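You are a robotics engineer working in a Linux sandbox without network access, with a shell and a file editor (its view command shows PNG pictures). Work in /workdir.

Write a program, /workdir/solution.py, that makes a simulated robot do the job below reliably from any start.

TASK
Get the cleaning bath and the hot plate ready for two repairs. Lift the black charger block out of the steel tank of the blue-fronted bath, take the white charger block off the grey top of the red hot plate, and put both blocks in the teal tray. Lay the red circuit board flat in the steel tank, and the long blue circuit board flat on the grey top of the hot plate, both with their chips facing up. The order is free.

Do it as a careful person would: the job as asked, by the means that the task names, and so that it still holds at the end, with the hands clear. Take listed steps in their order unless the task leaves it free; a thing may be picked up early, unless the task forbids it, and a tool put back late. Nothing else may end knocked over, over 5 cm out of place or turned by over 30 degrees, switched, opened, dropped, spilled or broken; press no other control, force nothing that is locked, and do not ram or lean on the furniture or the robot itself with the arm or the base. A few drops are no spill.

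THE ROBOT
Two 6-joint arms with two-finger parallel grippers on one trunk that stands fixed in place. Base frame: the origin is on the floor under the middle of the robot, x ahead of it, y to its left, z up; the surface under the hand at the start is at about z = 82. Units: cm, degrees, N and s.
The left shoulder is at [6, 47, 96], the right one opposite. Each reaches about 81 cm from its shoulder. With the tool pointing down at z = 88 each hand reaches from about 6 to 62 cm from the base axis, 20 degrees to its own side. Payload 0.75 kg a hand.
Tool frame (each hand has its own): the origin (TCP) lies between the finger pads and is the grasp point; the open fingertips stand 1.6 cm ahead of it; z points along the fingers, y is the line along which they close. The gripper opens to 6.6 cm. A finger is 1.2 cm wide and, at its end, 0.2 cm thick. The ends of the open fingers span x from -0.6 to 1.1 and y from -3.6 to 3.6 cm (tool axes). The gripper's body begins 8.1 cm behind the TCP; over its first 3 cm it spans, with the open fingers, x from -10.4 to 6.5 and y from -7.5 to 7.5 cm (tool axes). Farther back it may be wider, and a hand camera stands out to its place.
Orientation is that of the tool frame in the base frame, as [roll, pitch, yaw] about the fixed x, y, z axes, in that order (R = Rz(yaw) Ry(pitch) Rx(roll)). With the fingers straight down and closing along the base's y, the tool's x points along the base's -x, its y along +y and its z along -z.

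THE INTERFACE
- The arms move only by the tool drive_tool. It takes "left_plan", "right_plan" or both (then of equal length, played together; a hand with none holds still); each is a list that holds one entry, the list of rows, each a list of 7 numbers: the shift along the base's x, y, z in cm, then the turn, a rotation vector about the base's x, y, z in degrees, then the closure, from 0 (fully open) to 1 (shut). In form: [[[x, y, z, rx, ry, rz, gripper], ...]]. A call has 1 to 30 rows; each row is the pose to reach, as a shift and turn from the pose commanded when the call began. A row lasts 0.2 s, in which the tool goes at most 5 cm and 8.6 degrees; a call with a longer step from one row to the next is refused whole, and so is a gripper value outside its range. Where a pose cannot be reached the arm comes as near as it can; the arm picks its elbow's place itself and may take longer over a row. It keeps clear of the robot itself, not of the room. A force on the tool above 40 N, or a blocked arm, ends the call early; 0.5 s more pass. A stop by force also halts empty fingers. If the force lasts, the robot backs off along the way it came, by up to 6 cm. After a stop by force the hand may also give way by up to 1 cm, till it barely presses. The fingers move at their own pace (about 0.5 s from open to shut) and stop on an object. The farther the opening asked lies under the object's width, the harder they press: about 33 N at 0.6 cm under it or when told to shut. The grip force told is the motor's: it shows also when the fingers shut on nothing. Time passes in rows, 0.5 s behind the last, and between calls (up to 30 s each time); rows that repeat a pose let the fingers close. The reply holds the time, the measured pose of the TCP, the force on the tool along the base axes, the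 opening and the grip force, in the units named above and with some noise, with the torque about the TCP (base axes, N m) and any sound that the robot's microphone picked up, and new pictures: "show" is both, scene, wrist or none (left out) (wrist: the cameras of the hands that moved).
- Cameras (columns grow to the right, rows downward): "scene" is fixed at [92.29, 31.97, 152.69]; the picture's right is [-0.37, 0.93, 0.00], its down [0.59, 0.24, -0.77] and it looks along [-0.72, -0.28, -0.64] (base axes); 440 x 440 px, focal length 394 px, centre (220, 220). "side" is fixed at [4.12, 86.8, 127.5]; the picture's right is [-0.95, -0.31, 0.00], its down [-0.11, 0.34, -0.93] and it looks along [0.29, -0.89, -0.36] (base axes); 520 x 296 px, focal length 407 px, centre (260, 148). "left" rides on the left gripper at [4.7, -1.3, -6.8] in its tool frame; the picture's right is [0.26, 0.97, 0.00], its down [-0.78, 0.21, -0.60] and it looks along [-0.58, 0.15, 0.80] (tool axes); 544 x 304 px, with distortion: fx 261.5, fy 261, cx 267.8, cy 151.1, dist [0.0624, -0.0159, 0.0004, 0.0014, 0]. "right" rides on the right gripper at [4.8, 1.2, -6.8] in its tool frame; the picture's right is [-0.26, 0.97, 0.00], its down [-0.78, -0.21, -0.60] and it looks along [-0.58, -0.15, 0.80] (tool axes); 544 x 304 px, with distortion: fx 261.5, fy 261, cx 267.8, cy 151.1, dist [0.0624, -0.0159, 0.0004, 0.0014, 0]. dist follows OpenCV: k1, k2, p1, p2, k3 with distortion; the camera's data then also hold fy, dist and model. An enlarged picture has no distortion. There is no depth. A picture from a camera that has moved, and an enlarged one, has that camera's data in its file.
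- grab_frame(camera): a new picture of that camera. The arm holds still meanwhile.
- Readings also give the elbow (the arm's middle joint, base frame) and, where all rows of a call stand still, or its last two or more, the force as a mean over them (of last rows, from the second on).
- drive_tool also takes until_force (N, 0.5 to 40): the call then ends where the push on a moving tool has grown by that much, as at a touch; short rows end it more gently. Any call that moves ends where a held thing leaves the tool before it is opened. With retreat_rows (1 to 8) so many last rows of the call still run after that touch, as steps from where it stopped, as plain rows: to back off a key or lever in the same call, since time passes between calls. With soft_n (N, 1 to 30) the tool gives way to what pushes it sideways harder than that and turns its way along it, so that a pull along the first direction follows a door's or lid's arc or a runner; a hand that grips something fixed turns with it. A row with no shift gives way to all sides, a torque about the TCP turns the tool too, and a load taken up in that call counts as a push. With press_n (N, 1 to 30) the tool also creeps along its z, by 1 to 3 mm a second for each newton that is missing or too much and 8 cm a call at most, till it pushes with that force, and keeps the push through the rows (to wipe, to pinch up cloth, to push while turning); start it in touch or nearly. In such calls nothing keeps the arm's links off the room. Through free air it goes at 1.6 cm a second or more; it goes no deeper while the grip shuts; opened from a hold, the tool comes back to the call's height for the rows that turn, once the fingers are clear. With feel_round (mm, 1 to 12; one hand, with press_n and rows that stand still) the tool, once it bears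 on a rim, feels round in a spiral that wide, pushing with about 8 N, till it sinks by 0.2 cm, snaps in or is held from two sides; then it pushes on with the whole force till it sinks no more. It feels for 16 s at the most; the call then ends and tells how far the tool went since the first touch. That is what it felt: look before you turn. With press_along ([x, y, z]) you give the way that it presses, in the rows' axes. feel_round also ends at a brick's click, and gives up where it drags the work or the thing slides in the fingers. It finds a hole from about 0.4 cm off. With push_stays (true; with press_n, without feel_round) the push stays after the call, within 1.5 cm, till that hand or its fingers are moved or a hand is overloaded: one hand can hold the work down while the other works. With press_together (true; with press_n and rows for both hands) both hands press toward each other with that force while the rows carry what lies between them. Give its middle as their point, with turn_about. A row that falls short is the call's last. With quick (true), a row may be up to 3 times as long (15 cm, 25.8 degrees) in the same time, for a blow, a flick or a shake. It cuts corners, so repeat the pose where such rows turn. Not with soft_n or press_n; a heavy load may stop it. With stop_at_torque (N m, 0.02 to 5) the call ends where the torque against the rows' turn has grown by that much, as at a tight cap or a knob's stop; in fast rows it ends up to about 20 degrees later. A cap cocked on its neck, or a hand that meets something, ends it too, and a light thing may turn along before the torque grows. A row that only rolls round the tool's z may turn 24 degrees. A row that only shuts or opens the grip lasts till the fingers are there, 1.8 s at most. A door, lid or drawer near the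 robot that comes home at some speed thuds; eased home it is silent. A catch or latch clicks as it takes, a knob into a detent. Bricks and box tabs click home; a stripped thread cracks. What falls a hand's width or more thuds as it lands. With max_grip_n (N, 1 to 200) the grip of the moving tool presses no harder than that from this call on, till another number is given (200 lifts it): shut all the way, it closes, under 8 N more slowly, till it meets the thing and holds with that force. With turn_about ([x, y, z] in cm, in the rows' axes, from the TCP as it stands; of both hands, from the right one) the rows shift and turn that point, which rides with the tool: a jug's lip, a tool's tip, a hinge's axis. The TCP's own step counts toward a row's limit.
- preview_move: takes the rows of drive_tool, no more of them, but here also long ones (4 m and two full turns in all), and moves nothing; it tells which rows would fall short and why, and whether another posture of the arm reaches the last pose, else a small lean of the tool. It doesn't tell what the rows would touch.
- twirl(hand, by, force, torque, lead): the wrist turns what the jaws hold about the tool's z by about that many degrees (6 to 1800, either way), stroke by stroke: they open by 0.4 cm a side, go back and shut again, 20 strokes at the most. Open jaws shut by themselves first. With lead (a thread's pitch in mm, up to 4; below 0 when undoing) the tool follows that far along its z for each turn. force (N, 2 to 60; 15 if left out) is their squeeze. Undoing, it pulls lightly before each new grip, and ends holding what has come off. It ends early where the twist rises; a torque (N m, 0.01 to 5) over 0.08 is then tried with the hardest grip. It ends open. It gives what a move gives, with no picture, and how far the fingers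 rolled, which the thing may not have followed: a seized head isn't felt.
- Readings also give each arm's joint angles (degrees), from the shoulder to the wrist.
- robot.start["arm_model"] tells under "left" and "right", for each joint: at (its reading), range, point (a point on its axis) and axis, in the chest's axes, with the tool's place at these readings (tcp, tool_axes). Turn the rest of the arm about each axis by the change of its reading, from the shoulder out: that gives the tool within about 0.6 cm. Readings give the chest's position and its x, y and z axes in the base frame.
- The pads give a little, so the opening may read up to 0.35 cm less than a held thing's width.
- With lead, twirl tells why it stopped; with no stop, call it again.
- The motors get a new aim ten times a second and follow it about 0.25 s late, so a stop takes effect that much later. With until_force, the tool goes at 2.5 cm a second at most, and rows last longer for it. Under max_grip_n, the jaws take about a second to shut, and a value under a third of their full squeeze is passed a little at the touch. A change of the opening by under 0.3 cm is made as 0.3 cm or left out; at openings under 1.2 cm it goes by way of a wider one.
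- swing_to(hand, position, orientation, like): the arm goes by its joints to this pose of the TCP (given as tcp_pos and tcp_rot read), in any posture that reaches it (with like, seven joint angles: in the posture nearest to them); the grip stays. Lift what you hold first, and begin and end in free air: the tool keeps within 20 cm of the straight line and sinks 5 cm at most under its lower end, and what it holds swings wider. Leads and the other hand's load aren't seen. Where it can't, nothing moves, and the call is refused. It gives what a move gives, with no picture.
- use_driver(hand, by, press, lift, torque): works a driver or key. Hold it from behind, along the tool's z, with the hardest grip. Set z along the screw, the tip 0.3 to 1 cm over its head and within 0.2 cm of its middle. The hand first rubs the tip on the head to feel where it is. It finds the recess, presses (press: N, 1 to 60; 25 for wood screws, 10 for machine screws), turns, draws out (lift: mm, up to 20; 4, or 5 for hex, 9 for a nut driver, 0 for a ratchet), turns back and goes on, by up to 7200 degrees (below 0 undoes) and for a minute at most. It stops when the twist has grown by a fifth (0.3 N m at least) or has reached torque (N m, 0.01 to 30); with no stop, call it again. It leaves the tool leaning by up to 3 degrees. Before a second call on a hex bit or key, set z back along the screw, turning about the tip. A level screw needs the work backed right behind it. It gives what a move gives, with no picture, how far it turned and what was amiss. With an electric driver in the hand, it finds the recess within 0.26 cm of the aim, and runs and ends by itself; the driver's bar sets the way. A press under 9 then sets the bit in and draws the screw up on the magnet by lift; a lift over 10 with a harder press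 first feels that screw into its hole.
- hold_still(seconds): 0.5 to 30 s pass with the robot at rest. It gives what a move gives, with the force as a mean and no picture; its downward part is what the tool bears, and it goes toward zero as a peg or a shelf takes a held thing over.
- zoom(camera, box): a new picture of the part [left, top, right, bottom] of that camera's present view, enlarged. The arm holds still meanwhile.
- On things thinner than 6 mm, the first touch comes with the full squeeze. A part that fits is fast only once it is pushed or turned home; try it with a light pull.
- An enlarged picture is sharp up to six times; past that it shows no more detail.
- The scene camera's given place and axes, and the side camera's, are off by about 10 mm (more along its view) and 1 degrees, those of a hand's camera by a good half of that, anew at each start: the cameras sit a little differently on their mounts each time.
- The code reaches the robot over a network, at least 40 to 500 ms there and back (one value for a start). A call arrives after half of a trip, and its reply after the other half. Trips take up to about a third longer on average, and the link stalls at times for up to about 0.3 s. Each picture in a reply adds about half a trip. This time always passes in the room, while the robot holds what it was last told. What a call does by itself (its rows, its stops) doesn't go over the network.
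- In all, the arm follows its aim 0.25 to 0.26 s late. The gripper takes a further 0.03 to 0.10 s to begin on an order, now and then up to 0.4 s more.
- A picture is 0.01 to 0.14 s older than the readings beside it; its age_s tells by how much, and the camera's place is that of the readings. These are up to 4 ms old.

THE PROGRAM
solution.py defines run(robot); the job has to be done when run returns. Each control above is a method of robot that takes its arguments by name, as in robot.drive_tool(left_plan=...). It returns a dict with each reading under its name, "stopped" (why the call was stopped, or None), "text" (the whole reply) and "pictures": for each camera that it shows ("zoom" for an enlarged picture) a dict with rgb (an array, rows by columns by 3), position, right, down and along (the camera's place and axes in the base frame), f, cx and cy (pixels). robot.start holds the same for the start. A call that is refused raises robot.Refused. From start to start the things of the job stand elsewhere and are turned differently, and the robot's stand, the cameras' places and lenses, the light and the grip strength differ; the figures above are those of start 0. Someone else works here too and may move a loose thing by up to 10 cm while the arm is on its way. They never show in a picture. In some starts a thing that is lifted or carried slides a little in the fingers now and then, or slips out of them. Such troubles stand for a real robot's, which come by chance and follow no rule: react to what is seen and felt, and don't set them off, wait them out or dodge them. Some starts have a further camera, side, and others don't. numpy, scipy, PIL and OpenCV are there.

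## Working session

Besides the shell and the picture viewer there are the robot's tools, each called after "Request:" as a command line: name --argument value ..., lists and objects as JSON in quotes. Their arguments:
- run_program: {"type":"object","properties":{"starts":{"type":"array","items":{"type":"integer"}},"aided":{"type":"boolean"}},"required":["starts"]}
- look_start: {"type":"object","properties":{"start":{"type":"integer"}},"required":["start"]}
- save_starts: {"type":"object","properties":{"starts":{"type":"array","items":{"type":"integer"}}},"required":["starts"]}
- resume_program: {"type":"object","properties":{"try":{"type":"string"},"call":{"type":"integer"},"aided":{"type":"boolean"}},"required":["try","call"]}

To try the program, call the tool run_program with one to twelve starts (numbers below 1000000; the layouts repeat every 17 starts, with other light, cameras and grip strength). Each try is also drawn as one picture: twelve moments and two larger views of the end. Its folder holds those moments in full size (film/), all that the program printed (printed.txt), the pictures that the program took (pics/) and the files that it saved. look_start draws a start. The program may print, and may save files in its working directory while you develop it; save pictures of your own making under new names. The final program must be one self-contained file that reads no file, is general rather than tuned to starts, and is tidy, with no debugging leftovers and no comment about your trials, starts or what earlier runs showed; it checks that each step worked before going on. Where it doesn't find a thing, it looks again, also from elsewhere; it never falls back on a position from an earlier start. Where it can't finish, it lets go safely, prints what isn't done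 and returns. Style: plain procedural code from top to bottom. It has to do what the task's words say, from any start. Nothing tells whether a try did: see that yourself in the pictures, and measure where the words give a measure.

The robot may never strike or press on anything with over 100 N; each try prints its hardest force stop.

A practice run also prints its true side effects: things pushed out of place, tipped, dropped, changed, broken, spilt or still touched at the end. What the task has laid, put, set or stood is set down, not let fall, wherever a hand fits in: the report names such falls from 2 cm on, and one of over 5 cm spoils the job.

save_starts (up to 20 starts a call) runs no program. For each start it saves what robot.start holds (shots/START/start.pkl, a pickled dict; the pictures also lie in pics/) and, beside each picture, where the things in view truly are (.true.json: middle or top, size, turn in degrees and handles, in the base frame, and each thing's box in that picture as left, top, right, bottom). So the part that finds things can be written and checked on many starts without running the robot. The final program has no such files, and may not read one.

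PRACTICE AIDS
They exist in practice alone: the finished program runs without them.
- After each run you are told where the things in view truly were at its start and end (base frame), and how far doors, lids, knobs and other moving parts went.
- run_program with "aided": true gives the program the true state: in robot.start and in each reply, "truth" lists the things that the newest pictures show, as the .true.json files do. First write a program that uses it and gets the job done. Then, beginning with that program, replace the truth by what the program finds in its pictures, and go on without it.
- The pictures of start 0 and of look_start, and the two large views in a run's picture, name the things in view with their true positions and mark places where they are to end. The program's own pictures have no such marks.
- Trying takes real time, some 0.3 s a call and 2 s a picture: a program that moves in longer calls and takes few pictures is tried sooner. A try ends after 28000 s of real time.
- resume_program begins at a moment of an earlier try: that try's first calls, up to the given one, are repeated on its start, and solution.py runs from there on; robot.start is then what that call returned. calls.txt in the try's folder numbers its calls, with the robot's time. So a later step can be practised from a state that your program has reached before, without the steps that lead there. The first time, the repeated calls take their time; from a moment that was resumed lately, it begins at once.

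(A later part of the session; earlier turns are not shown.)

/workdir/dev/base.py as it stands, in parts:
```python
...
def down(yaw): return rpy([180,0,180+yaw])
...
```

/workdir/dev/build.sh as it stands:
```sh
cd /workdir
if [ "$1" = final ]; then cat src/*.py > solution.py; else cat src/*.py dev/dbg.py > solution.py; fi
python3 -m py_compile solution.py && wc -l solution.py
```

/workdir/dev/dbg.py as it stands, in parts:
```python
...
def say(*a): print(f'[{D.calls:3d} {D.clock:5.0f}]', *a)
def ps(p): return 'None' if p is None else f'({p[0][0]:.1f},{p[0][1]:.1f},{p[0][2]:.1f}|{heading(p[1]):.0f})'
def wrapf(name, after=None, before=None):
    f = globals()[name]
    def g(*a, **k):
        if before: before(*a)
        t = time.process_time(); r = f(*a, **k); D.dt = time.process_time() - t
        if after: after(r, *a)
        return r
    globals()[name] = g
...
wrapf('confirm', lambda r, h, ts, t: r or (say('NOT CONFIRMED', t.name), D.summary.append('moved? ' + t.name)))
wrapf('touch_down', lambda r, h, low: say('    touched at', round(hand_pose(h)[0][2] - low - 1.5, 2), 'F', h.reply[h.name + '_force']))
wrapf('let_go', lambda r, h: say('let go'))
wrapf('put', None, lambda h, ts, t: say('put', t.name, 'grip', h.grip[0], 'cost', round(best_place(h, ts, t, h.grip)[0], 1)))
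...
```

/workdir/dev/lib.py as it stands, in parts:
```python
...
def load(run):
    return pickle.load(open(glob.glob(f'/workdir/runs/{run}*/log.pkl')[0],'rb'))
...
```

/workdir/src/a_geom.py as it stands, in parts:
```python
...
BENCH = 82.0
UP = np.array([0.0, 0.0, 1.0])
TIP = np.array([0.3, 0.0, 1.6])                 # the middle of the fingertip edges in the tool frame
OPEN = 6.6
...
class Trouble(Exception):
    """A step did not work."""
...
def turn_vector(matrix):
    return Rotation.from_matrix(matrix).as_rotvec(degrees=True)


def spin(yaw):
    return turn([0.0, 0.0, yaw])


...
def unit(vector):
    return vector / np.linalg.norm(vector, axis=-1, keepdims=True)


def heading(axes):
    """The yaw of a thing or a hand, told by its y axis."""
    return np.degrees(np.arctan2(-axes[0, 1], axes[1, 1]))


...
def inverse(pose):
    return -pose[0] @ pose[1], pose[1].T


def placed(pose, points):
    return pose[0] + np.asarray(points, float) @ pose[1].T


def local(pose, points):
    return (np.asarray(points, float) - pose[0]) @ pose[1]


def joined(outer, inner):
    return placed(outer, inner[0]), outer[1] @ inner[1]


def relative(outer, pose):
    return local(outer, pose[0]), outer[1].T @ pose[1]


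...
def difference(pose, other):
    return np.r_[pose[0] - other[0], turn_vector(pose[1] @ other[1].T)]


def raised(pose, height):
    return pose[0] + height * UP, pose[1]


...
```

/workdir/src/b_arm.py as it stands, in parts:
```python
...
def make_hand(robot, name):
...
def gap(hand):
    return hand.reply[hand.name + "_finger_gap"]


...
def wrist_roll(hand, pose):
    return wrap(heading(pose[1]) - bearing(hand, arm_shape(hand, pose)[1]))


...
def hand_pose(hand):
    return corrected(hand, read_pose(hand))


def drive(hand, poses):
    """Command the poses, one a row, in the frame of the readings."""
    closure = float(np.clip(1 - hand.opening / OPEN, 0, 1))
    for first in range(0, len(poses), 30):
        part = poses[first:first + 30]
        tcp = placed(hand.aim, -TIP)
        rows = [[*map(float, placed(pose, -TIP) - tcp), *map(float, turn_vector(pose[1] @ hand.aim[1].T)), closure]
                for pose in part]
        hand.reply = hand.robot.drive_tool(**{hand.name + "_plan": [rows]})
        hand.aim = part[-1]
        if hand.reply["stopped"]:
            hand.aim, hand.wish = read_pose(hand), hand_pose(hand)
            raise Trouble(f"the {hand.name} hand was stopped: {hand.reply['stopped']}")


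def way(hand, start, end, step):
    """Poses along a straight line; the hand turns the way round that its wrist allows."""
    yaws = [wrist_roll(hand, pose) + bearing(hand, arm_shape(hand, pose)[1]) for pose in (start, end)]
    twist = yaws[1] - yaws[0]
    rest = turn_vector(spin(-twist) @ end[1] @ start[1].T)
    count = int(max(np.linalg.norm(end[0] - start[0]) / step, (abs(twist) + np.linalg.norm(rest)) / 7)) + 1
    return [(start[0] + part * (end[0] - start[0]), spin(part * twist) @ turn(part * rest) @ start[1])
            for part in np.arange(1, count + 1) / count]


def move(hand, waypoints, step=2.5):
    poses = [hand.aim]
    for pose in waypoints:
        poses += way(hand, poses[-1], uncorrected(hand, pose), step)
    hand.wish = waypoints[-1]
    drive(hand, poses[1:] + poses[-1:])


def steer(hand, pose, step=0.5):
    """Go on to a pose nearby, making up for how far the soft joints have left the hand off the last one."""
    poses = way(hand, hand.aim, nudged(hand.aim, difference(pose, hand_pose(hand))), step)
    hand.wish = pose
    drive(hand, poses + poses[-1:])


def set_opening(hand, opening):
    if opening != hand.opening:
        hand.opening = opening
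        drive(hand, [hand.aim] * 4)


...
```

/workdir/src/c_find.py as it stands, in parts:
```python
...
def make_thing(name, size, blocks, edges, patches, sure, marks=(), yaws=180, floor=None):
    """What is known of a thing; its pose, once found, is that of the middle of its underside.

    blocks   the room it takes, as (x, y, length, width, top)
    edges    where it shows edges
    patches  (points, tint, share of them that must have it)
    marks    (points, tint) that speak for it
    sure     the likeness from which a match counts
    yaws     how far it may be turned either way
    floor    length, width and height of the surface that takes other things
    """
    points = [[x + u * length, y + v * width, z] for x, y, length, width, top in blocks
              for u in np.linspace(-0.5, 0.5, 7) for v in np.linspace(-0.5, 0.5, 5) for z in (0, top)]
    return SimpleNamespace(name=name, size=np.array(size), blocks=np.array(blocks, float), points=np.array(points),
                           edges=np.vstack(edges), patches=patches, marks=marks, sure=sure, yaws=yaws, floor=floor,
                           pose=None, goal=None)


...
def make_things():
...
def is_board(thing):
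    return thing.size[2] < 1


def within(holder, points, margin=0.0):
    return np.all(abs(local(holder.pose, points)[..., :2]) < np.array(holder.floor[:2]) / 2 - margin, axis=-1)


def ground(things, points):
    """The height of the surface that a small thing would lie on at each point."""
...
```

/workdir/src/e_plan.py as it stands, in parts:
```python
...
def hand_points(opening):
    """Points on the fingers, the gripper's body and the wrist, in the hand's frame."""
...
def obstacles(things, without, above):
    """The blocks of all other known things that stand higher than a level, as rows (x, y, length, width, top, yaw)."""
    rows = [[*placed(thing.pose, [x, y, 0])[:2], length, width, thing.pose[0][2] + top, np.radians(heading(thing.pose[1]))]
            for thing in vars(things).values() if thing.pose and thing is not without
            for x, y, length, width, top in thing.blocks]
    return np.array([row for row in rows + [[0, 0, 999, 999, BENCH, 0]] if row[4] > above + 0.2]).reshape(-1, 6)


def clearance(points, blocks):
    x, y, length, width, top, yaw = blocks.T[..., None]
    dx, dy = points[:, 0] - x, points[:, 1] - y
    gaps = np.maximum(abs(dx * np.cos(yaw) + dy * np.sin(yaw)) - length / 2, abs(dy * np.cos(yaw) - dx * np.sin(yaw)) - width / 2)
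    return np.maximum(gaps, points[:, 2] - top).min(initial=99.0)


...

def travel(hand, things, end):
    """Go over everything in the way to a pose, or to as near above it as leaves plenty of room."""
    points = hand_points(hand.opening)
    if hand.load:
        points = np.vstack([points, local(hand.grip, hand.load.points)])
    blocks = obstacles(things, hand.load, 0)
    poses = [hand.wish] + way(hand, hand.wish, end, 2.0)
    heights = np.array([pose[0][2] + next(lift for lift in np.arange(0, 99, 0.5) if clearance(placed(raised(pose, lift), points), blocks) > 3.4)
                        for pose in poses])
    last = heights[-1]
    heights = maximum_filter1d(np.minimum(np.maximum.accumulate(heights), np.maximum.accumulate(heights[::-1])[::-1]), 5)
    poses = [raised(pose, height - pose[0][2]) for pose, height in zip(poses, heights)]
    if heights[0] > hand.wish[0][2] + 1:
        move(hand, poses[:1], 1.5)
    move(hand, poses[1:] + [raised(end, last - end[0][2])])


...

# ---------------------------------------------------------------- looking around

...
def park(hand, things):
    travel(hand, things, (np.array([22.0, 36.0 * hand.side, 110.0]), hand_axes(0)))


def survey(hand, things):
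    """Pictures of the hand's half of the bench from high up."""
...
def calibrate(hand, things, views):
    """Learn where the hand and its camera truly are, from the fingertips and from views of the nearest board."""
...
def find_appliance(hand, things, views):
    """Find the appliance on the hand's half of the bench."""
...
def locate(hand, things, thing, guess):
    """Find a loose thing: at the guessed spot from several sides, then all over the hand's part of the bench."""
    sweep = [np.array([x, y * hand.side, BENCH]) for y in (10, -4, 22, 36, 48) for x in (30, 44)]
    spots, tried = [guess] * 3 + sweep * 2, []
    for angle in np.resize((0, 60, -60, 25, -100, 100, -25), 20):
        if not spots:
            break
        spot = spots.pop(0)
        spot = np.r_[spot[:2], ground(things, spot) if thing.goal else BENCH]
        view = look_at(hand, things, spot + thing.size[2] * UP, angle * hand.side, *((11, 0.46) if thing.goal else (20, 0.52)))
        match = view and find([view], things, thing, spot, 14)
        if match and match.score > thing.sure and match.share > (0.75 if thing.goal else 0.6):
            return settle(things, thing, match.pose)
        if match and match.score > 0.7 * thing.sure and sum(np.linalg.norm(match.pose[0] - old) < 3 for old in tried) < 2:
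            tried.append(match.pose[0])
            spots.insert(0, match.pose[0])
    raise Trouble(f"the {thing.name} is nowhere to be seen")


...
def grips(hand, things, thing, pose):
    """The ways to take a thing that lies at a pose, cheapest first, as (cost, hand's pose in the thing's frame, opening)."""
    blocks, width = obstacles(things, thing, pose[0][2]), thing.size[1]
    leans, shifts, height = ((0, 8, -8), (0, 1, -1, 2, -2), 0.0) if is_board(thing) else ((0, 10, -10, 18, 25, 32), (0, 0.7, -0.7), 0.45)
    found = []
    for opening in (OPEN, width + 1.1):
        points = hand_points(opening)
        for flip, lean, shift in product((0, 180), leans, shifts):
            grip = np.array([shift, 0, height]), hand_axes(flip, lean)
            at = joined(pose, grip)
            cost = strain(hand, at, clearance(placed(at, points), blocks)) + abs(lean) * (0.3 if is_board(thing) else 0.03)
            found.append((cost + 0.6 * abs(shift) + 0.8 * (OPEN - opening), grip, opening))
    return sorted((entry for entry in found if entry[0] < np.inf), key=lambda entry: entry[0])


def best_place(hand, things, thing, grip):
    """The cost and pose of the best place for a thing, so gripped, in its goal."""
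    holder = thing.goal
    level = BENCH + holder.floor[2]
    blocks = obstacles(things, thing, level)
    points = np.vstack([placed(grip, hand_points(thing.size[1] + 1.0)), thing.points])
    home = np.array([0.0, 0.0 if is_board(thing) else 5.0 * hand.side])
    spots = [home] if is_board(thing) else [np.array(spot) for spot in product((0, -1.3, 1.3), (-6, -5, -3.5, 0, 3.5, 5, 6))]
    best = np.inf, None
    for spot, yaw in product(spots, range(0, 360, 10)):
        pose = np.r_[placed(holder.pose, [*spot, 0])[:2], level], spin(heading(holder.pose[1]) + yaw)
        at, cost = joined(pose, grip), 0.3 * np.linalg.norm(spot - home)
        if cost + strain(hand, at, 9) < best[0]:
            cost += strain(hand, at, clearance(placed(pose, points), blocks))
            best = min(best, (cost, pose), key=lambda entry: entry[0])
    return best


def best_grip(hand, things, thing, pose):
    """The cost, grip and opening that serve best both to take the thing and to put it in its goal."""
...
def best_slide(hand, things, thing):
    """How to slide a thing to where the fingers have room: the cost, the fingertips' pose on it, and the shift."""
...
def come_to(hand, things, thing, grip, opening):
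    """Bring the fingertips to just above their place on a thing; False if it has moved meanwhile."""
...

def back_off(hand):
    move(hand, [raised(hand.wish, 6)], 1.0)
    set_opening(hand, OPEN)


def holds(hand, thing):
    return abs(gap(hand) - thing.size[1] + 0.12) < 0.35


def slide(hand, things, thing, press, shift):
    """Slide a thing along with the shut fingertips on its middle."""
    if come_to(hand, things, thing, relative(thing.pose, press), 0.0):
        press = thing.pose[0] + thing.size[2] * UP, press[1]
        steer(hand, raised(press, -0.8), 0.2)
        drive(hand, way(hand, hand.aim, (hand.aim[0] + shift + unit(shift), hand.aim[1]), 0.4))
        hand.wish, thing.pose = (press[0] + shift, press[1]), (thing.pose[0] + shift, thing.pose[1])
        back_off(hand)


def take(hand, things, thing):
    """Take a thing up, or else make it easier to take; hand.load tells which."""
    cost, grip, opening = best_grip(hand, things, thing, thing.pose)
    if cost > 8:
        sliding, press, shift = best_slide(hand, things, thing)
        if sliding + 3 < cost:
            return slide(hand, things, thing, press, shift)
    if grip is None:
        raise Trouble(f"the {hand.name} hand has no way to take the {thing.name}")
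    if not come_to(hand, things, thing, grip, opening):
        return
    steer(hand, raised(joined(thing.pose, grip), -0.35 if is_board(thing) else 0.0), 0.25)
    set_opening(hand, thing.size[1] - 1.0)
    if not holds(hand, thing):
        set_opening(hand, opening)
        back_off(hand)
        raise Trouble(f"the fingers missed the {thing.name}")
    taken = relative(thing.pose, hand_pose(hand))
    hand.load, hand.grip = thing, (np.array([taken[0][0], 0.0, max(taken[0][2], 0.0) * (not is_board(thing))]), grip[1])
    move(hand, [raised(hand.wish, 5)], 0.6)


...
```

```bash
cd /workdir && cp -r src src_v1 && python3 - <<'E'
import re
p='src/b_arm.py'; s=open(p).read()
s=s.replace("(abs(twist) + np.linalg.norm(rest)) / 7)) + 1","(abs(twist) + np.linalg.norm(rest)) / min(2.5 * step, 8.4))) + 1")
s=s.replace('''def drive(hand, poses):
    """Command the poses, one a row, in the frame of the readings."""
    closure = float(np.clip(1 - hand.opening / OPEN, 0, 1))
    for first in range(0, len(poses), 30):
        part = poses[first:first + 30]
        tcp = placed(hand.aim, -TIP)
        rows = [[*map(float, placed(pose, -TIP) - tcp), *map(float, turn_vector(pose[1] @ hand.aim[1].T)), closure]
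                for pose in part]
        hand.reply = hand.robot.drive_tool(**{hand.name + "_plan": [rows]})
        hand.aim = part[-1]
''','''def drive(hand, poses, openings=None):
    """Command the poses, one a row, in the frame of the readings."""
    steps = list(zip(poses, openings or [hand.opening] * len(poses)))
    for first in range(0, len(steps), 30):
        part, tcp = steps[first:first + 30], placed(hand.aim, -TIP)
        rows = [np.r_[placed(pose, -TIP) - tcp, turn_vector(pose[1] @ hand.aim[1].T), 1 - opening / OPEN].tolist()
                for pose, opening in part]
        hand.reply = hand.robot.drive_tool(**{hand.name + "_plan": [rows]})
        hand.aim, hand.opening = part[-1]
''')
s=s.replace("def move(hand, waypoints, step=2.5):","def move(hand, waypoints, step=4.2):")
s=s.replace('''    if opening != hand.opening:
        hand.opening = opening
        drive(hand, [hand.aim] * 4)
''','''    if abs(opening - gap(hand)) > 0.2 or opening != hand.opening:
        drive(hand, [hand.aim] * 4, [opening] * 4)
''')
open(p,'w').write(s)

p='src/e_plan.py'; s=open(p).read()
a=s.index("def travel("); b=s.index("# ---------------------------------------------------------------- looking around")
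s=s[:a]+'''def route(hand, things, end):
    """The way over everything to a pose, or to as near above it as leaves plenty of room."""
    points = hand_points(hand.opening)
    if hand.load:
        points = np.vstack([points, local(hand.grip, hand.load.points)])
    blocks = obstacles(things, hand.load, 0)
    poses = [hand.wish] + way(hand, hand.wish, end, 3.0)
    needed = np.array([pose[0][2] + next(lift for lift in np.arange(0, 99, 0.5) if clearance(placed(raised(pose, lift), points), blocks) > 3.4)
                       for pose in poses])
    arch = maximum_filter1d(np.minimum(np.maximum.accumulate(needed), np.maximum.accumulate(needed[::-1])[::-1]), 3)
    steps = np.arange(len(poses))
    heights = (arch - 2.8 * abs(steps - steps[:, None])).max(1)
    return [raised(pose, height - pose[0][2]) for pose, height in zip(poses + [end], [*heights, needed[-1]])]


def travel(hand, things, end):
    move(hand, route(hand, things, end))


def descend(hand, pose):
    """Come down to a pose in short steps, which the hand can follow closely."""
    while hand.wish[0][2] > pose[0][2] + 3.5:
        steer(hand, raised(pose, hand.wish[0][2] - pose[0][2] - 2.5))
    steer(hand, pose)


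def touch_down(hand, depth, push):
    """Sink until the hand lags behind its command, as it does when it bears on something, and leave it lagging by push."""
    start, aimed = hand_pose(hand)[0][2], hand.aim[0][2]

    def lag():
        return hand_pose(hand)[0][2] - start + aimed - hand.aim[0][2]

    while lag() < max(push, 0.45) and aimed - hand.aim[0][2] < depth:
        drive(hand, way(hand, hand.aim, raised(hand.aim, -0.6), 0.31))
    drive(hand, [raised(hand.aim, max(lag() - push, 0))])
    hand.wish = np.r_[hand.wish[0][:2], hand_pose(hand)[0][2]], hand.wish[1]


'''+s[b:]

a=s.index("def back_off("); 
s=s[:a]+'''def back_off(hand):
    move(hand, [raised(hand.wish, 6)], 1.5)
    set_opening(hand, OPEN)


def holds(hand):
    return abs(gap(hand) - hand.load.size[1] + 0.12) < 0.35


def slide(hand, things, thing, press, shift):
    """Slide a thing along with the shut fingertips on its middle."""
    if come_to(hand, things, thing, relative(thing.pose, press), 0.0):
        press = thing.pose[0] + thing.size[2] * UP, press[1]
        steer(hand, raised(press, -0.8), 0.2)
        drive(hand, way(hand, hand.aim, (hand.aim[0] + shift + unit(shift), hand.aim[1]), 0.4))
        hand.wish, thing.pose = (press[0] + shift, press[1]), (thing.pose[0] + shift, thing.pose[1])
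        back_off(hand)


def squeeze(hand, opening):
    """Shut the fingers slowly; if their drag on the ground stops the arm, they finish with the arm relaxed."""
    try:
        drive(hand, [hand.aim] * 7, [*np.linspace(hand.opening, opening, 6)[1:], opening, opening])
    except Trouble:
        set_opening(hand, opening)


def take(hand, things, thing):
    """Grip a thing, or else make it easier to grip; hand.load tells which."""
    cost, grip, opening = best_grip(hand, things, thing, thing.pose)
    if cost > 8:
        sliding, press, shift = best_slide(hand, things, thing)
        if sliding + 3 < cost:
            return slide(hand, things, thing, press, shift)
    if grip is None:
        raise Trouble(f"the {hand.name} hand has no way to take the {thing.name}")
    if not come_to(hand, things, thing, grip, opening):
        return
    if is_board(thing):
        touch_down(hand, 2.3, 0.4)
    else:
        steer(hand, joined(thing.pose, grip), 0.4)
    hand.load, hand.grip, thing.laid = thing, grip, False
    squeeze(hand, thing.size[1] - 1.0)
    if not holds(hand):
        raise Trouble(f"the fingers missed the {thing.name}")
    taken = local(thing.pose, hand_pose(hand)[0])
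    hand.grip = np.array([taken[0], 0.0, 0.0 if is_board(thing) else max(taken[2], 0.0)]), grip[1]


def carry(hand, things, pose):
    """Take the load in one sweep to a pose and lower it until it bears; tells how far above the pose that is."""
    at, low = joined(pose, hand.grip), 0.9 if is_board(hand.load) else 2.9
    if np.linalg.norm(at[0] - hand.wish[0]) < 1.5:
        path = [raised(at, 2.9), raised(at, 3.4), raised(at, 3.4)]
    else:
        path = route(hand, things, raised(at, low + 3.5)) + [raised(at, low + 3.5), raised(at, low + 1.7)]
    move(hand, [raised(hand.wish, 0.6), raised(hand.wish, 1.8), *path, raised(at, low + 0.6), raised(at, low)])
    hand.load.laid = is_board(hand.load)
    touch_down(hand, low + 2.0, 0.1)
    return hand.wish[0][2] - at[0][2]


def put(hand, things, thing):
    """Set the load down in its goal and let go."""
    pose = thing.pose if in_goal(thing) else best_place(hand, things, thing, hand.grip)[1]
    if pose is None:
        raise Trouble(f"the {hand.name} hand has no way to put the {thing.name} in the {thing.goal.name}")
    if carry(hand, things, pose) > 2.0:
        raise Trouble(f"the {thing.name} met something on its way down")
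    thing.laid = True
    let_go(hand, things)


def let_go(hand, things):
    thing, hand.load = hand.load, None
    place, axes = joined(hand_pose(hand), inverse(hand.grip))
    thing.pose = np.r_[place[:2], ground(things, place)], spin(heading(axes))
    set_opening(hand, thing.size[1] + 1.0)
    back_off(hand)


def free_hand(hand, things):
    """After a trouble: put back what the fingers still hold, open them and draw back."""
    if hand.load and holds(hand):
        carry(hand, things, hand.load.pose)
    if hand.load:
        let_go(hand, things)
    elif hand.opening < OPEN:
        back_off(hand)


def in_goal(thing):
    return np.all(within(thing.goal, placed(thing.pose, thing.points), -0.3))


def deliver(hand, things, thing, guess):
    """Work on a thing until the camera shows it in its goal, where the hand has set it down."""
    for _ in range(12):
        try:
            free_hand(hand, things)
            if thing.goal is things.tray:
                locate(hand, things, things.tray, np.array([43.0, 4.0, BENCH]))
            locate(hand, things, thing, guess)
            if thing.laid and in_goal(thing):
                return True
            take(hand, things, thing)
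            if hand.load:
                put(hand, things, thing)
        except Trouble as trouble:
            print(f"{thing.name}: {trouble}")
            if "nowhere" in str(trouble):
                break
    return False


# ---------------------------------------------------------------- the job

def run(robot):
    things = make_things()
    hands = [make_hand(robot, name) for name in ("left", "right")]
    park(hands[1], things)
    jobs = []
    for hand in hands:
        views = survey(hand, things)
        calibrate(hand, things, views)
        appliance = find_appliance(hand, things, views)
        jobs.append((hand, appliance, *((things.black, things.red) if appliance is things.bath else (things.white, things.blue))))
        park(hand, things)
    for hand, appliance, charger, board in jobs:
        if deliver(hand, things, charger, appliance.pose[0]):
            deliver(hand, things, board, np.array([33.0, 10.0 * hand.side, BENCH]))
        park(hand, things)
'''
s=s.replace("spots, tried = [guess] * 3 + sweep * 2, []","spots, tried = [thing.pose[0] if thing.pose else guess] * 3 + sweep * 2, []")
s=s.replace('''    home = np.array([0.0, 0.0 if''','''    taken = wrist_roll(hand, joined(thing.pose, grip))
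    home = np.array([0.0, 0.0 if''')
s=s.replace('''        at, cost = joined(pose, grip), 0.3 * np.linalg.norm(spot - home)
''','''        at = joined(pose, grip)
        cost = 0.3 * np.linalg.norm(spot - home) + abs(wrist_roll(hand, at) - taken) / 70
''')
open(p,'w').write(s)
p='src/c_find.py'; s=open(p).read()
s=s.replace("pose=None, goal=None)","pose=None, goal=None, laid=False)")
open(p,'w').write(s)
p='dev/dbg.py'; s=open(p).read()
s=s.replace("""wrapf('touch_down', lambda r, h, low: say('    touched at', round(hand_pose(h)[0][2] - low - 1.5, 2), 'F', h.reply[h.name + '_force']))""",
"""wrapf('touch_down', lambda r, h, d, p: say('    touched at', ps(hand_pose(h)), 'F', h.reply[h.name + '_force']), lambda h, d, p: say('    touch from', ps(hand_pose(h)), 'err', difference(hand_pose(h), h.wish), 'F', h.reply[h.name + '_force']))
wrapf('carry', lambda r, h, ts, p: say('    carried', round(r, 2)))
wrapf('squeeze', lambda r, h, o: say('    squeezed', gap(h), h.reply[h.name + '_finger_force'], ps(hand_pose(h)), 'F', h.reply[h.name + '_force']))""")
s=s.replace("wrapf('let_go', lambda r, h: say('let go'))","wrapf('let_go', lambda r, h, t: say('let go'))")
open(p,'w').write(s)
E
sh dev/build.sh; grep -h "touched at" runs/009_start*/printed.txt | cut -c1-100 | head -40
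```

```text
1039 solution.py
[134   273]     touched at 0.05 F [2.4, -3.0, 14.9]
[178   360]     touched at 0.38 F [0.5, -0.5, 30.4]
[210   426]     touched at 0.48 F [4.9, 5.7, 9.4]
[238   484]     touched at 1.34 F [-0.9, -2.0, 0.8]
[111   209]     touched at 0.61 F [8.3, -8.8, 12.1]
[140   264]     touched at 0.01 F [5.4, -1.5, 24.1]
[178   344]     touched at -0.33 F [4.6, 2.7, 10.8]
[205   391]     touched at 0.2 F [6.1, 1.3, 17.1]
[111   185]     touched at 0.26 F [1.1, -2.3, 13.8]
[146   246]     touched at 0.24 F [2.2, -1.7, 21.8]
[179   302]     touched at 0.13 F [2.7, 4.1, 10.8]
[224   377]     touched at 0.25 F [2.4, 1.4, 9.0]
[117   226]     touched at 0.12 F [4.7, -6.0, 13.8]
[166   324]     touched at 0.16 F [3.8, -1.5, 28.4]
[202   395]     touched at 0.21 F [5.6, 7.1, 15.4]
[246   484]     touched at 0.6 F [1.1, 0.1, 29.7]
[111   193]     touched at -0.23 F [5.3, -6.1, 18.4]
[140   242]     touched at 0.14 F [3.3, -1.4, 27.9]
[175   304]     touched at -0.82 F [6.5, 7.5, 13.9]
[218   372]     touched at 1.26 F [1.0, 0.8, 5.3]
[113   196]     touched at -0.47 F [7.6, -8.4, 15.3]
[140   243]     touched at 0.65 F [4.5, -2.4, 22.2]
[194   349]     touched at 0.23 F [1.9, 5.5, 9.3]
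[224   407]     touched at 0.31 F [4.5, 2.2, 23.6]
[112   212]     touched at 0.33 F [3.8, -5.3, 14.1]
[141   264]     touched at 0.07 F [4.6, -2.0, 21.0]
[185   361]     touched at 0.45 F [4.3, 3.6, 13.9]
[137   254]     touched at 0.03 F [6.4, -6.8, 14.3]
```

```bash
cd /workdir && python3 - <<'E'
p='src/e_plan.py'; s=open(p).read()
a=s.index("def touch_down("); b=s.index("# ---------------------------------------------------------------- looking around")
s=s[:a]+'''def touch_down(hand, steps, push):
    """Sink by steps until the hand bears on something and lags behind its command; then ease off to a lag of push."""
    slack, lag = hand_pose(hand)[0][2] - hand.aim[0][2], 0.0
    for step in steps:
        drive(hand, way(hand, hand.aim, raised(hand.aim, -step), 0.31))
        lag = hand_pose(hand)[0][2] - hand.aim[0][2] - slack
        if lag > 0.45 and hand.reply[hand.name + "_force"][2] > 8.5:
            break
    drive(hand, [raised(hand.aim, max(lag - push, 0))])
    hand.wish = np.r_[hand.wish[0][:2], hand_pose(hand)[0][2]], hand.wish[1]


'''+s[b:]
s=s.replace("touch_down(hand, 2.3, 0.4)","touch_down(hand, [1.2, 0.5, 0.5], 0.4)")
s=s.replace("touch_down(hand, low + 2.0, 0.1)","touch_down(hand, [0.9] + [0.6] * (3 if is_board(hand.load) else 7), 0.1)")
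open(p,'w').write(s)
E
sh dev/build.sh
```

```text
1038 solution.py
```

Request:
run_program --starts '[1,2,4,5,6,7,8,9,11,12,13,14]' --aided true

```text
start 1: the program ran to its end; ended at 339 s after 194 calls; force stops 0; side effects: none; picture: runs/010_start1/film.png
truly, at the start (base frame, cm): wall charger middle [41.6, 33.1, 92.5], turned -92.0 degrees; job tray middle [46.0, 5.0, 83.2], turned 0.0 degrees; wall charger middle [38.5, -31.2, 92.5], turned -146.0 degrees; logic board middle [32.4, 6.8, 82.2], turned 145.0 degrees; ultrasonic bath tank top [41.7, 33.1, 91.2], turned -90.0 degrees; logic board middle [32.0, -12.8, 82.2], turned 161.0 degrees; preheater plate top [44.0, -29.0, 91.2], turned -90.0 degrees; preheater heat dial middle [34.0, -29.3, 85.6], turned to 0.0 degrees (shut 0.0, open 240.0); ultrasonic bath stop button middle [32.8, 25.4, 87.0], slid to -0.0 (shut 0.0, open 0.3); preheater middle [44.0, -29.0, 86.6], turned -90.0 degrees; ultrasonic bath start button middle [32.8, 29.0, 87.0], slid to -0.0 (shut 0.0, open 0.3); preheater power switch middle [34.6, -35.5, 86.0], turned to -12.0 degrees (shut -12.0, open 12.0); ultrasonic bath time dial middle [32.0, 34.0, 86.5], turned to 120.0 degrees (shut 0.0, open 240.0); ultrasonic bath middle [41.7, 33.1, 89.3], turned -90.0 degrees; tweezers middle [57.0, -18.0, 82.4], turned -80.0 degrees; mended lead right plug middle [58.0, -7.6, 82.6], turned -88.0 degrees
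truly, at the end (base frame, cm): wall charger middle [45.7, 8.8, 83.7], turned -130.0 degrees; job tray middle [45.8, 4.6, 83.2], turned 0.0 degrees; wall charger middle [45.5, 0.1, 83.7], turned -69.0 degrees; logic board middle [41.7, 33.3, 91.4], turned -90.0 degrees; ultrasonic bath tank top [41.7, 33.1, 91.2], turned -90.0 degrees; logic board middle [44.2, -29.5, 91.4], turned 130.0 degrees; preheater plate top [44.0, -29.0, 91.2], turned -90.0 degrees; ultrasonic bath time dial middle [32.0, 34.0, 86.5], turned to 120.0 degrees (shut 0.0, open 240.0); preheater power switch middle [34.6, -35.5, 86.0], turned to -12.0 degrees (shut -12.0, open 12.0); preheater heat dial middle [34.0, -29.3, 85.6], turned to 0.0 degrees (shut 0.0, open 240.0); ultrasonic bath middle [41.8, 33.1, 89.3], turned -90.0 degrees; preheater middle [44.0, -29.0, 86.6], turned -90.0 degrees; ultrasonic bath cord middle [48.9, 43.1, 83.4]; ultrasonic bath plug middle [48.6, 52.1, 84.2], turned -88.0 degrees; preheater cord middle [56.1, -33.8, 83.7]; screwdriver middle [55.7, -37.2, 82.6], turned 0.0 degrees
truly, parts that move: preheater heat dial turns from 0 (shut) to 240 (open) degrees: 0 at the start, 0 to 0 on the way, 0 at the end; ultrasonic bath stop button slides from 0 (shut) to 3 (open) mm: -0 at the start, -0 to -0 on the way, -0 at the end; ultrasonic bath start button slides from 0 (shut) to 3 (open) mm: -0 at the start, -0 to -0 on the way, -0 at the end; preheater power switch turns from -12 (shut) to 12 (open) degrees: -12 at the start, -12 to -12 on the way, -12 at the end; ultrasonic bath time dial turns from 0 (shut) to 240 (open) degrees: 120 at the start, 120 to 120 on the way, 120 at the end; board holder screw knob turns from 0 (shut) to 630 (open) degrees: 0 at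 the start, 0 to 0 on the way, 0 at the end; board holder jaw slides from 0 (shut) to 14 (open) mm: 0 at the start, 0 to 0 on the way, 0 at the end
                                                                                                                                                                                                                                                                                                                                                                                                                                                                                                                                                                                                                                                                                                                                                                                                                                                                                                                                                                                                                                                                                                                                                                                                                                                                                                                                                                                                                                                                                                                                                                                                                                                                                                                                                                                                                                                                                                                                                                                                                                                                                                                                                                                                                                                                                                                                            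                                                                                                                                                        ['black charger:ok', 'red board:ok', 'white charger:ok', 'blue board:ok'] 194 calls 45 pictures

start 2: the program ran to its end; ended at 398 s after 240 calls; force stops 1, the hardest at 40 N; side effects: none; picture: runs/010_start2/film.png
truly, at the start (base frame, cm): wall charger middle [36.6, 33.1, 92.5], turned -92.0 degrees; job tray middle [41.0, 5.0, 83.2], turned 0.0 degrees; wall charger middle [38.5, -31.1, 92.5], turned -33.0 degrees; logic board middle [28.0, 7.5, 82.2], turned 18.0 degrees; ultrasonic bath tank top [36.7, 33.1, 91.2], turned -90.0 degrees; logic board middle [27.2, -8.3, 82.2], turned -26.0 degrees; preheater plate top [39.0, -29.0, 91.2], turned -90.0 degrees; ultrasonic bath stop button middle [27.8, 25.4, 87.0], slid to -0.0 (shut 0.0, open 0.3); preheater middle [39.0, -29.0, 86.6], turned -90.0 degrees; preheater heat dial middle [29.0, -29.3, 85.6], turned to 0.0 degrees (shut 0.0, open 240.0); ultrasonic bath middle [36.7, 33.1, 89.3], turned -90.0 degrees; ultrasonic bath time dial middle [27.0, 34.0, 86.5], turned to 120.0 degrees (shut 0.0, open 240.0); mended lead left half middle [52.1, 12.3, 82.4]; preheater power switch middle [29.6, -35.5, 86.0], turned to -12.0 degrees (shut -12.0, open 12.0); tweezers middle [52.0, -18.0, 82.4], turned -80.0 degrees; mended lead left plug middle [52.0, 18.6, 82.6], turned -88.0 degrees
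truly, at the end (base frame, cm): wall charger middle [40.8, 9.1, 83.7], turned -130.0 degrees; job tray middle [41.0, 5.0, 83.2], turned 0.0 degrees; wall charger middle [41.1, -0.4, 83.7], turned -12.0 degrees; logic board middle [36.7, 33.4, 91.4], turned 92.0 degrees; ultrasonic bath tank top [36.7, 33.1, 91.2], turned -90.0 degrees; logic board middle [39.4, -29.3, 91.4], turned -137.0 degrees; preheater plate top [39.0, -29.0, 91.2], turned -90.0 degrees; preheater power switch middle [29.6, -35.5, 86.0], turned to -12.0 degrees (shut -12.0, open 12.0); preheater heat dial middle [29.0, -29.3, 85.6], turned to 0.0 degrees (shut 0.0, open 240.0); ultrasonic bath middle [36.8, 33.1, 89.3], turned -90.0 degrees; preheater middle [39.0, -29.0, 86.6], turned -90.0 degrees; ultrasonic bath cord middle [43.9, 43.1, 83.4]; ultrasonic bath plug middle [43.6, 52.1, 84.2], turned -87.0 degrees; preheater cord middle [51.1, -33.8, 83.7]; screwdriver middle [50.7, -37.2, 82.6], turned 0.0 degrees; preheater plug middle [56.1, -39.0, 84.3], turned -90.0 degrees
truly, parts that move: ultrasonic bath stop button slides from 0 (shut) to 3 (open) mm: -0 at the start, -0 to -0 on the way, -0 at the end; preheater heat dial turns from 0 (shut) to 240 (open) degrees: 0 at the start, 0 to 0 on the way, 0 at the end; ultrasonic bath time dial turns from 0 (shut) to 240 (open) degrees: 120 at the start, 120 to 120 on the way, 120 at the end; preheater power switch turns from -12 (shut) to 12 (open) degrees: -12 at the start, -12 to -12 on the way, -12 at the end; ultrasonic bath start button slides from 0 (shut) to 3 (open) mm: -0 at the start, -0 to -0 on the way, -0 at the end; board holder screw knob turns from 0 (shut) to 630 (open) degrees: 0 at the start, 0 to 0 on the way, 0 at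 the end; board holder jaw slides from 0 (shut) to 14 (open) mm: 0 at the start, 0 to 0 on the way, 0 at the end
                                                                                                                                                                                                                                                                                                                                                                                                                                                                                                                                                                                                                                                                                                                                                                                                                                                                                                                                                                                                                                                                                                                                                                                                                                                                                                                                                                                                                                                                                                                                                                                                                                                                                                                                                                                                                                                                                                                                                                                                                                                                                                                                                                                                                                                                                                                                                                               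               ['moved? black charger', 'slid', 'black charger:ok', 'red board:ok', 'white charger:ok', '!: the held thing left the tool', '! the force on the tool passed ', 'blue board:ok'] 240 calls 55 pictures

start 4: the program ran to its end; ended at 500 s after 265 calls; force stops 0; side effects: none; picture: runs/010_start4/film.png
truly, at the start (base frame, cm): wall charger middle [36.6, 28.1, 92.5], turned -92.0 degrees; job tray middle [41.0, 0.0, 83.2], turned 0.0 degrees; wall charger middle [44.0, -33.5, 92.5], turned -142.0 degrees; logic board middle [27.7, 3.7, 82.2], turned -18.0 degrees; ultrasonic bath tank top [36.7, 28.1, 91.2], turned -90.0 degrees; logic board middle [31.0, -16.1, 82.2], turned -114.0 degrees; preheater plate top [39.0, -34.0, 91.2], turned -90.0 degrees; ultrasonic bath stop button middle [27.8, 20.4, 87.0], slid to -0.0 (shut 0.0, open 0.3); preheater middle [39.0, -34.0, 86.6], turned -90.0 degrees; preheater heat dial middle [29.0, -34.3, 85.6], turned to 0.0 degrees (shut 0.0, open 240.0); ultrasonic bath start button middle [27.8, 24.0, 87.0], slid to -0.0 (shut 0.0, open 0.3); ultrasonic bath middle [36.7, 28.1, 89.3], turned -90.0 degrees; mended lead right plug middle [53.0, -12.6, 82.6], turned -88.0 degrees; ultrasonic bath time dial middle [27.0, 29.0, 86.5], turned to 120.0 degrees (shut 0.0, open 240.0); tweezers middle [52.0, -23.0, 82.4], turned -80.0 degrees; preheater power switch middle [29.6, -40.5, 86.0], turned to -12.0 degrees (shut -12.0, open 12.0)
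truly, at the end (base frame, cm): wall charger middle [41.0, 3.7, 83.7], turned -129.0 degrees; job tray middle [40.9, -0.8, 83.2], turned 0.0 degrees; wall charger middle [39.6, -6.1, 83.7], turned -66.0 degrees; logic board middle [36.7, 28.9, 91.4], turned 91.0 degrees; ultrasonic bath tank top [36.7, 28.1, 91.2], turned -90.0 degrees; logic board middle [31.0, -16.1, 82.2], turned -114.0 degrees; preheater plate top [39.0, -34.0, 91.2], turned -90.0 degrees; ultrasonic bath time dial middle [27.0, 29.0, 86.5], turned to 120.0 degrees (shut 0.0, open 240.0); preheater heat dial middle [29.0, -34.3, 85.6], turned to 0.0 degrees (shut 0.0, open 240.0); preheater power switch middle [29.6, -40.5, 86.0], turned to -12.0 degrees (shut -12.0, open 12.0); ultrasonic bath start button middle [27.8, 24.0, 87.0], slid to -0.0 (shut 0.0, open 0.3); ultrasonic bath middle [36.8, 28.1, 89.3], turned -90.0 degrees; preheater middle [39.0, -34.0, 86.6], turned -90.0 degrees; ultrasonic bath stop button middle [27.8, 20.4, 87.0], slid to -0.0 (shut 0.0, open 0.3); ultrasonic bath plug middle [43.5, 47.1, 84.2], turned -88.0 degrees; ultrasonic bath cord middle [43.9, 38.1, 83.3]
truly, parts that move: ultrasonic bath stop button slides from 0 (shut) to 3 (open) mm: -0 at the start, -0 to -0 on the way, -0 at the end; preheater heat dial turns from 0 (shut) to 240 (open) degrees: 0 at the start, 0 to 0 on the way, 0 at the end; ultrasonic bath start button slides from 0 (shut) to 3 (open) mm: -0 at the start, -0 to -0 on the way, -0 at the end; ultrasonic bath time dial turns from 0 (shut) to 240 (open) degrees: 120 at the start, 120 to 120 on the way, 120 at the end; preheater power switch turns from -12 (shut) to 12 (open) degrees: -12 at the start, -12 to -12 on the way, -12 at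 the end; board holder screw knob turns from 0 (shut) to 630 (open) degrees: 0 at the start, 0 to 0 on the way, 0 at the end
                                                                                                                                                                                                                                                                                                                                                                                                                                                                                                                                                                                                                                                                                                                                                                                                                                                                                                                                                                                                                                                                                                                                                                                                                                                                                                                                                                                                                                                                                                                                                                                                                                                                                                                                                                                                                                                                                                                                                                                                                                                                                                                                                                                                                                    ['black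 charger:ok', 'red board:ok', 'white charger:ok', 'moved? blue board', 'moved? blue board', 'moved? blue board', 'moved? blue board', 'moved? blue board', 'moved? blue board', 'moved? blue board', 'moved? blue board', 'moved? blue board', 'moved? blue board', 'moved? blue board', 'moved? blue board', 'blue board:FAILED'] 265 calls 76 pictures

start 5: the program ran to its end; ended at 501 s after 280 calls; force stops 0; side effects: board short job tipped; board short job on the floor; board short job was dropped, not set down; picture: runs/010_start5/film.png
truly, at the start (base frame, cm): wall charger middle [36.6, 33.1, 92.5], turned -92.0 degrees; job tray middle [42.2, 5.8, 83.4], turned -4.0 degrees; wall charger middle [37.5, -34.0, 92.5], turned -144.0 degrees; logic board middle [29.8, 10.7, 82.2], turned 3.0 degrees; ultrasonic bath tank top [36.7, 33.0, 91.2], turned -90.0 degrees; logic board middle [32.1, -13.7, 82.2], turned -36.0 degrees; preheater plate top [39.0, -29.0, 91.2], turned -90.0 degrees; ultrasonic bath middle [36.8, 33.0, 89.3], turned -90.0 degrees; mended lead left half middle [52.1, 12.3, 82.4]; mended lead left plug middle [52.0, 18.6, 82.6], turned -88.0 degrees; sleeved splice middle [52.5, 5.5, 82.6], turned -88.0 degrees; preheater heat dial middle [28.9, -29.3, 85.6], turned to 0.0 degrees (shut 0.0, open 240.0); preheater middle [39.0, -29.0, 86.6], turned -90.0 degrees; mended lead right half middle [52.9, -1.4, 82.4]; preheater power switch middle [29.6, -35.5, 86.0], turned to -12.0 degrees (shut -12.0, open 12.0); mended lead right plug middle [53.0, -7.6, 82.6], turned -88.0 degrees
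truly, at the end (base frame, cm): wall charger middle [42.2, 9.8, 83.8], turned -132.0 degrees; job tray middle [42.2, 5.8, 83.4], turned -4.0 degrees; wall charger middle [39.3, 1.3, 83.8], turned -96.0 degrees; logic board middle [43.3, -3.1, 0.2], turned -79.0 degrees; ultrasonic bath tank top [36.7, 33.1, 91.2], turned -90.0 degrees; logic board middle [38.9, -29.2, 91.4], turned -62.0 degrees; preheater plate top [39.0, -29.0, 91.2], turned -90.0 degrees; ultrasonic bath time dial middle [27.0, 34.0, 86.5], turned to 120.0 degrees (shut 0.0, open 240.0); preheater power switch middle [29.6, -35.5, 86.0], turned to -12.0 degrees (shut -12.0, open 12.0); preheater heat dial middle [28.9, -29.3, 85.6], turned to 0.0 degrees (shut 0.0, open 240.0); ultrasonic bath middle [36.7, 33.1, 89.3], turned -90.0 degrees; preheater middle [39.0, -29.0, 86.6], turned -90.0 degrees; ultrasonic bath cord middle [43.9, 43.1, 83.4]; ultrasonic bath plug middle [43.6, 52.1, 84.2], turned -88.0 degrees; preheater cord middle [51.1, -33.9, 83.7]; screwdriver middle [50.7, -37.2, 82.6], turned 0.0 degrees
truly, parts that move: preheater heat dial turns from 0 (shut) to 240 (open) degrees: 0 at the start, 0 to 0 on the way, 0 at the end; preheater power switch turns from -12 (shut) to 12 (open) degrees: -12 at the start, -12 to -12 on the way, -12 at the end; ultrasonic bath time dial turns from 0 (shut) to 240 (open) degrees: 120 at the start, 120 to 120 on the way, 120 at the end; ultrasonic bath start button slides from 0 (shut) to 3 (open) mm: -0 at the start, -0 to -0 on the way, -0 at the end; ultrasonic bath stop button slides from 0 (shut) to 3 (open) mm: -0 at the start, -0 to -0 on the way, -0 at the end; board holder screw knob turns from 0 (shut) to 630 (open) degrees: 0 at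 the start, 0 to 0 on the way, 0 at the end; board holder jaw slides from 0 (shut) to 14 (open) mm: 0 at the start, 0 to 0 on the way, 0 at the end
                                                                                                                                                                                                                                                                                                                                                                                                                                                                                                                                                                                                                                                                                                                                                                                                                                                                                                                                                                                                                                                                                                                                                                                                                                                                                                                                                                                                                                                                                                                                                                                                                                                                                                                                                                                                                                                                                                                                                                                                                                                                                                                                                                                                                                                                                                                                            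                                                                                 ['moved? black charger', 'slid', 'black charger:ok', '! the held thing left the tool;', 'red board:FAILED', 'white charger:ok', 'blue board:ok'] 280 calls 72 pictures

start 6: the program ran to its end; ended at 386 s after 213 calls; force stops 0; side effects: none; picture: runs/010_start6/film.png
truly, at the start (base frame, cm): wall charger middle [36.6, 33.1, 92.5], turned -92.0 degrees; job tray middle [41.0, 5.0, 83.2], turned 0.0 degrees; wall charger middle [40.1, -26.6, 92.5], turned -24.0 degrees; logic board middle [27.0, 9.6, 82.2], turned 117.0 degrees; ultrasonic bath tank top [36.7, 33.0, 91.2], turned -90.0 degrees; logic board middle [29.3, -13.4, 82.2], turned -66.0 degrees; preheater plate top [39.0, -29.0, 91.2], turned -90.0 degrees; ultrasonic bath middle [36.8, 33.0, 89.3], turned -90.0 degrees; mended lead left plug middle [52.0, 18.6, 82.6], turned -88.0 degrees; preheater heat dial middle [28.9, -29.3, 85.6], turned to 0.0 degrees (shut 0.0, open 240.0); mended lead left half middle [52.1, 12.3, 82.4]; preheater middle [39.0, -29.0, 86.6], turned -90.0 degrees; ultrasonic bath cord middle [43.9, 43.1, 83.3]; sleeved splice middle [52.5, 5.5, 82.6], turned -88.0 degrees; preheater power switch middle [29.6, -35.5, 86.0], turned to -12.0 degrees (shut -12.0, open 12.0); logic board middle [57.0, 36.0, 82.4], turned -95.0 degrees
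truly, at the end (base frame, cm): wall charger middle [40.7, 8.5, 83.7], turned -130.0 degrees; job tray middle [41.0, 5.0, 83.2], turned 0.0 degrees; wall charger middle [40.6, -0.4, 83.7], turned 18.0 degrees; logic board middle [35.9, 33.3, 91.4], turned 90.0 degrees; ultrasonic bath tank top [36.7, 33.1, 91.2], turned -90.0 degrees; logic board middle [38.8, -29.3, 91.4], turned -89.0 degrees; preheater plate top [39.0, -29.0, 91.2], turned -90.0 degrees; preheater power switch middle [29.6, -35.5, 86.0], turned to -12.0 degrees (shut -12.0, open 12.0); preheater heat dial middle [28.9, -29.3, 85.6], turned to 0.0 degrees (shut 0.0, open 240.0); ultrasonic bath middle [36.8, 33.1, 89.3], turned -90.0 degrees; preheater middle [39.0, -29.0, 86.6], turned -90.0 degrees; ultrasonic bath cord middle [43.9, 43.1, 83.4]; ultrasonic bath plug middle [43.6, 52.1, 84.2], turned -88.0 degrees; preheater cord middle [51.1, -33.8, 83.7]; screwdriver middle [50.7, -37.2, 82.6], turned 0.0 degrees; preheater plug middle [56.0, -39.0, 84.3], turned -90.0 degrees
truly, parts that move: preheater heat dial turns from 0 (shut) to 240 (open) degrees: 0 at the start, 0 to 0 on the way, 0 at the end; preheater power switch turns from -12 (shut) to 12 (open) degrees: -12 at the start, -12 to -12 on the way, -12 at the end; ultrasonic bath time dial turns from 0 (shut) to 240 (open) degrees: 120 at the start, 120 to 120 on the way, 120 at the end; ultrasonic bath start button slides from 0 (shut) to 3 (open) mm: -0 at the start, -0 to -0 on the way, -0 at the end; ultrasonic bath stop button slides from 0 (shut) to 3 (open) mm: -0 at the start, -0 to -0 on the way, -0 at the end; board holder screw knob turns from 0 (shut) to 630 (open) degrees: 0 at the start, 0 to 0 on the way, 0 at the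 end
                                                                                                                                                                                                                                                                                                                                                                                                                                                                                                                                                                                                                                                                                                                                                                                                                                                                                                                                                                                                                                                                                                                                                                                                                                                                                                                                                                                                                                                                                                                                                                                                                                                                                                                                                                                                                                                                                                                                                                                                                                                                                                                                                                                                                                                                                                                                                                                                                                                                       ['black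 charger:ok', 'red board:ok', 'white charger:ok', 'moved? blue board', 'slid', 'blue board:ok'] 213 calls 49 pictures

start 7: the program ran to its end; ended at 359 s after 200 calls; force stops 0; side effects: none; picture: runs/010_start7/film.png
truly, at the start (base frame, cm): wall charger middle [41.6, 33.1, 92.5], turned -92.0 degrees; job tray middle [46.0, 5.0, 83.2], turned 0.0 degrees; wall charger middle [50.0, -24.8, 92.5], turned 34.0 degrees; logic board middle [32.8, 8.5, 82.2], turned 98.0 degrees; ultrasonic bath tank top [41.7, 33.1, 91.2], turned -90.0 degrees; logic board middle [31.4, -9.1, 82.2], turned -175.0 degrees; preheater plate top [44.0, -29.0, 91.2], turned -90.0 degrees; ultrasonic bath stop button middle [32.8, 25.4, 87.0], slid to -0.0 (shut 0.0, open 0.3); ultrasonic bath start button middle [32.8, 29.0, 87.0], slid to -0.0 (shut 0.0, open 0.3); ultrasonic bath middle [41.7, 33.1, 89.3], turned -90.0 degrees; ultrasonic bath time dial middle [32.0, 34.0, 86.5], turned to 120.0 degrees (shut 0.0, open 240.0); preheater heat dial middle [34.0, -29.3, 85.6], turned to 0.0 degrees (shut 0.0, open 240.0); preheater middle [44.0, -29.0, 86.6], turned -90.0 degrees; preheater power switch middle [34.6, -35.5, 86.0], turned to -12.0 degrees (shut -12.0, open 12.0); mended lead left plug middle [57.0, 18.6, 82.6], turned -88.0 degrees; mended lead left half middle [57.1, 12.3, 82.4]
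truly, at the end (base frame, cm): wall charger middle [45.3, 8.2, 83.7], turned -130.0 degrees; job tray middle [45.8, 4.8, 83.2], turned -1.0 degrees; wall charger middle [45.7, -0.8, 83.7], turned 10.0 degrees; logic board middle [41.4, 32.1, 91.4], turned 90.0 degrees; ultrasonic bath tank top [41.7, 33.1, 91.2], turned -90.0 degrees; logic board middle [44.4, -30.1, 91.4], turned 149.0 degrees; preheater plate top [44.0, -29.0, 91.2], turned -90.0 degrees; ultrasonic bath time dial middle [32.0, 34.0, 86.5], turned to 120.0 degrees (shut 0.0, open 240.0); ultrasonic bath start button middle [32.8, 29.0, 87.0], slid to -0.0 (shut 0.0, open 0.3); preheater power switch middle [34.6, -35.5, 86.0], turned to -12.0 degrees (shut -12.0, open 12.0); preheater heat dial middle [34.0, -29.3, 85.6], turned to 0.0 degrees (shut 0.0, open 240.0); ultrasonic bath stop button middle [32.8, 25.4, 87.0], slid to -0.0 (shut 0.0, open 0.3); ultrasonic bath middle [41.7, 33.1, 89.3], turned -90.0 degrees; preheater middle [44.0, -29.0, 86.6], turned -90.0 degrees; ultrasonic bath cord middle [48.9, 43.1, 83.3]; ultrasonic bath plug middle [48.5, 52.1, 84.2], turned -88.0 degrees
truly, parts that move: ultrasonic bath stop button slides from 0 (shut) to 3 (open) mm: -0 at the start, -0 to -0 on the way, -0 at the end; ultrasonic bath start button slides from 0 (shut) to 3 (open) mm: -0 at the start, -0 to -0 on the way, -0 at the end; ultrasonic bath time dial turns from 0 (shut) to 240 (open) degrees: 120 at the start, 120 to 120 on the way, 120 at the end; preheater heat dial turns from 0 (shut) to 240 (open) degrees: 0 at the start, 0 to 0 on the way, 0 at the end; preheater power switch turns from -12 (shut) to 12 (open) degrees: -12 at the start, -12 to -12 on the way, -12 at the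 end; board holder screw knob turns from 0 (shut) to 630 (open) degrees: 0 at the start, 0 to 0 on the way, 0 at the end
                                                                                                                                                                                                                                                                                                                                                                                                                                                                                                                                                                                                                                                                                                                                                                                                                                                                                                                                                                                                                                                                                                                                                                                                                                                                                                                                                                                                                                                                                                                                                                                                                                                                                                                                                                                                                                                                                                                                                                                                                                                                                                                                                                                                                                                                                                                                                                       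                                                                                                                             ['black charger:ok', 'red board:ok', 'white charger:ok', 'blue board:ok'] 200 calls 47 pictures

start 8: the program ran to its end; ended at 791 s after 481 calls; force stops 0; side effects: charger main is still touched; picture: runs/010_start8/film.png
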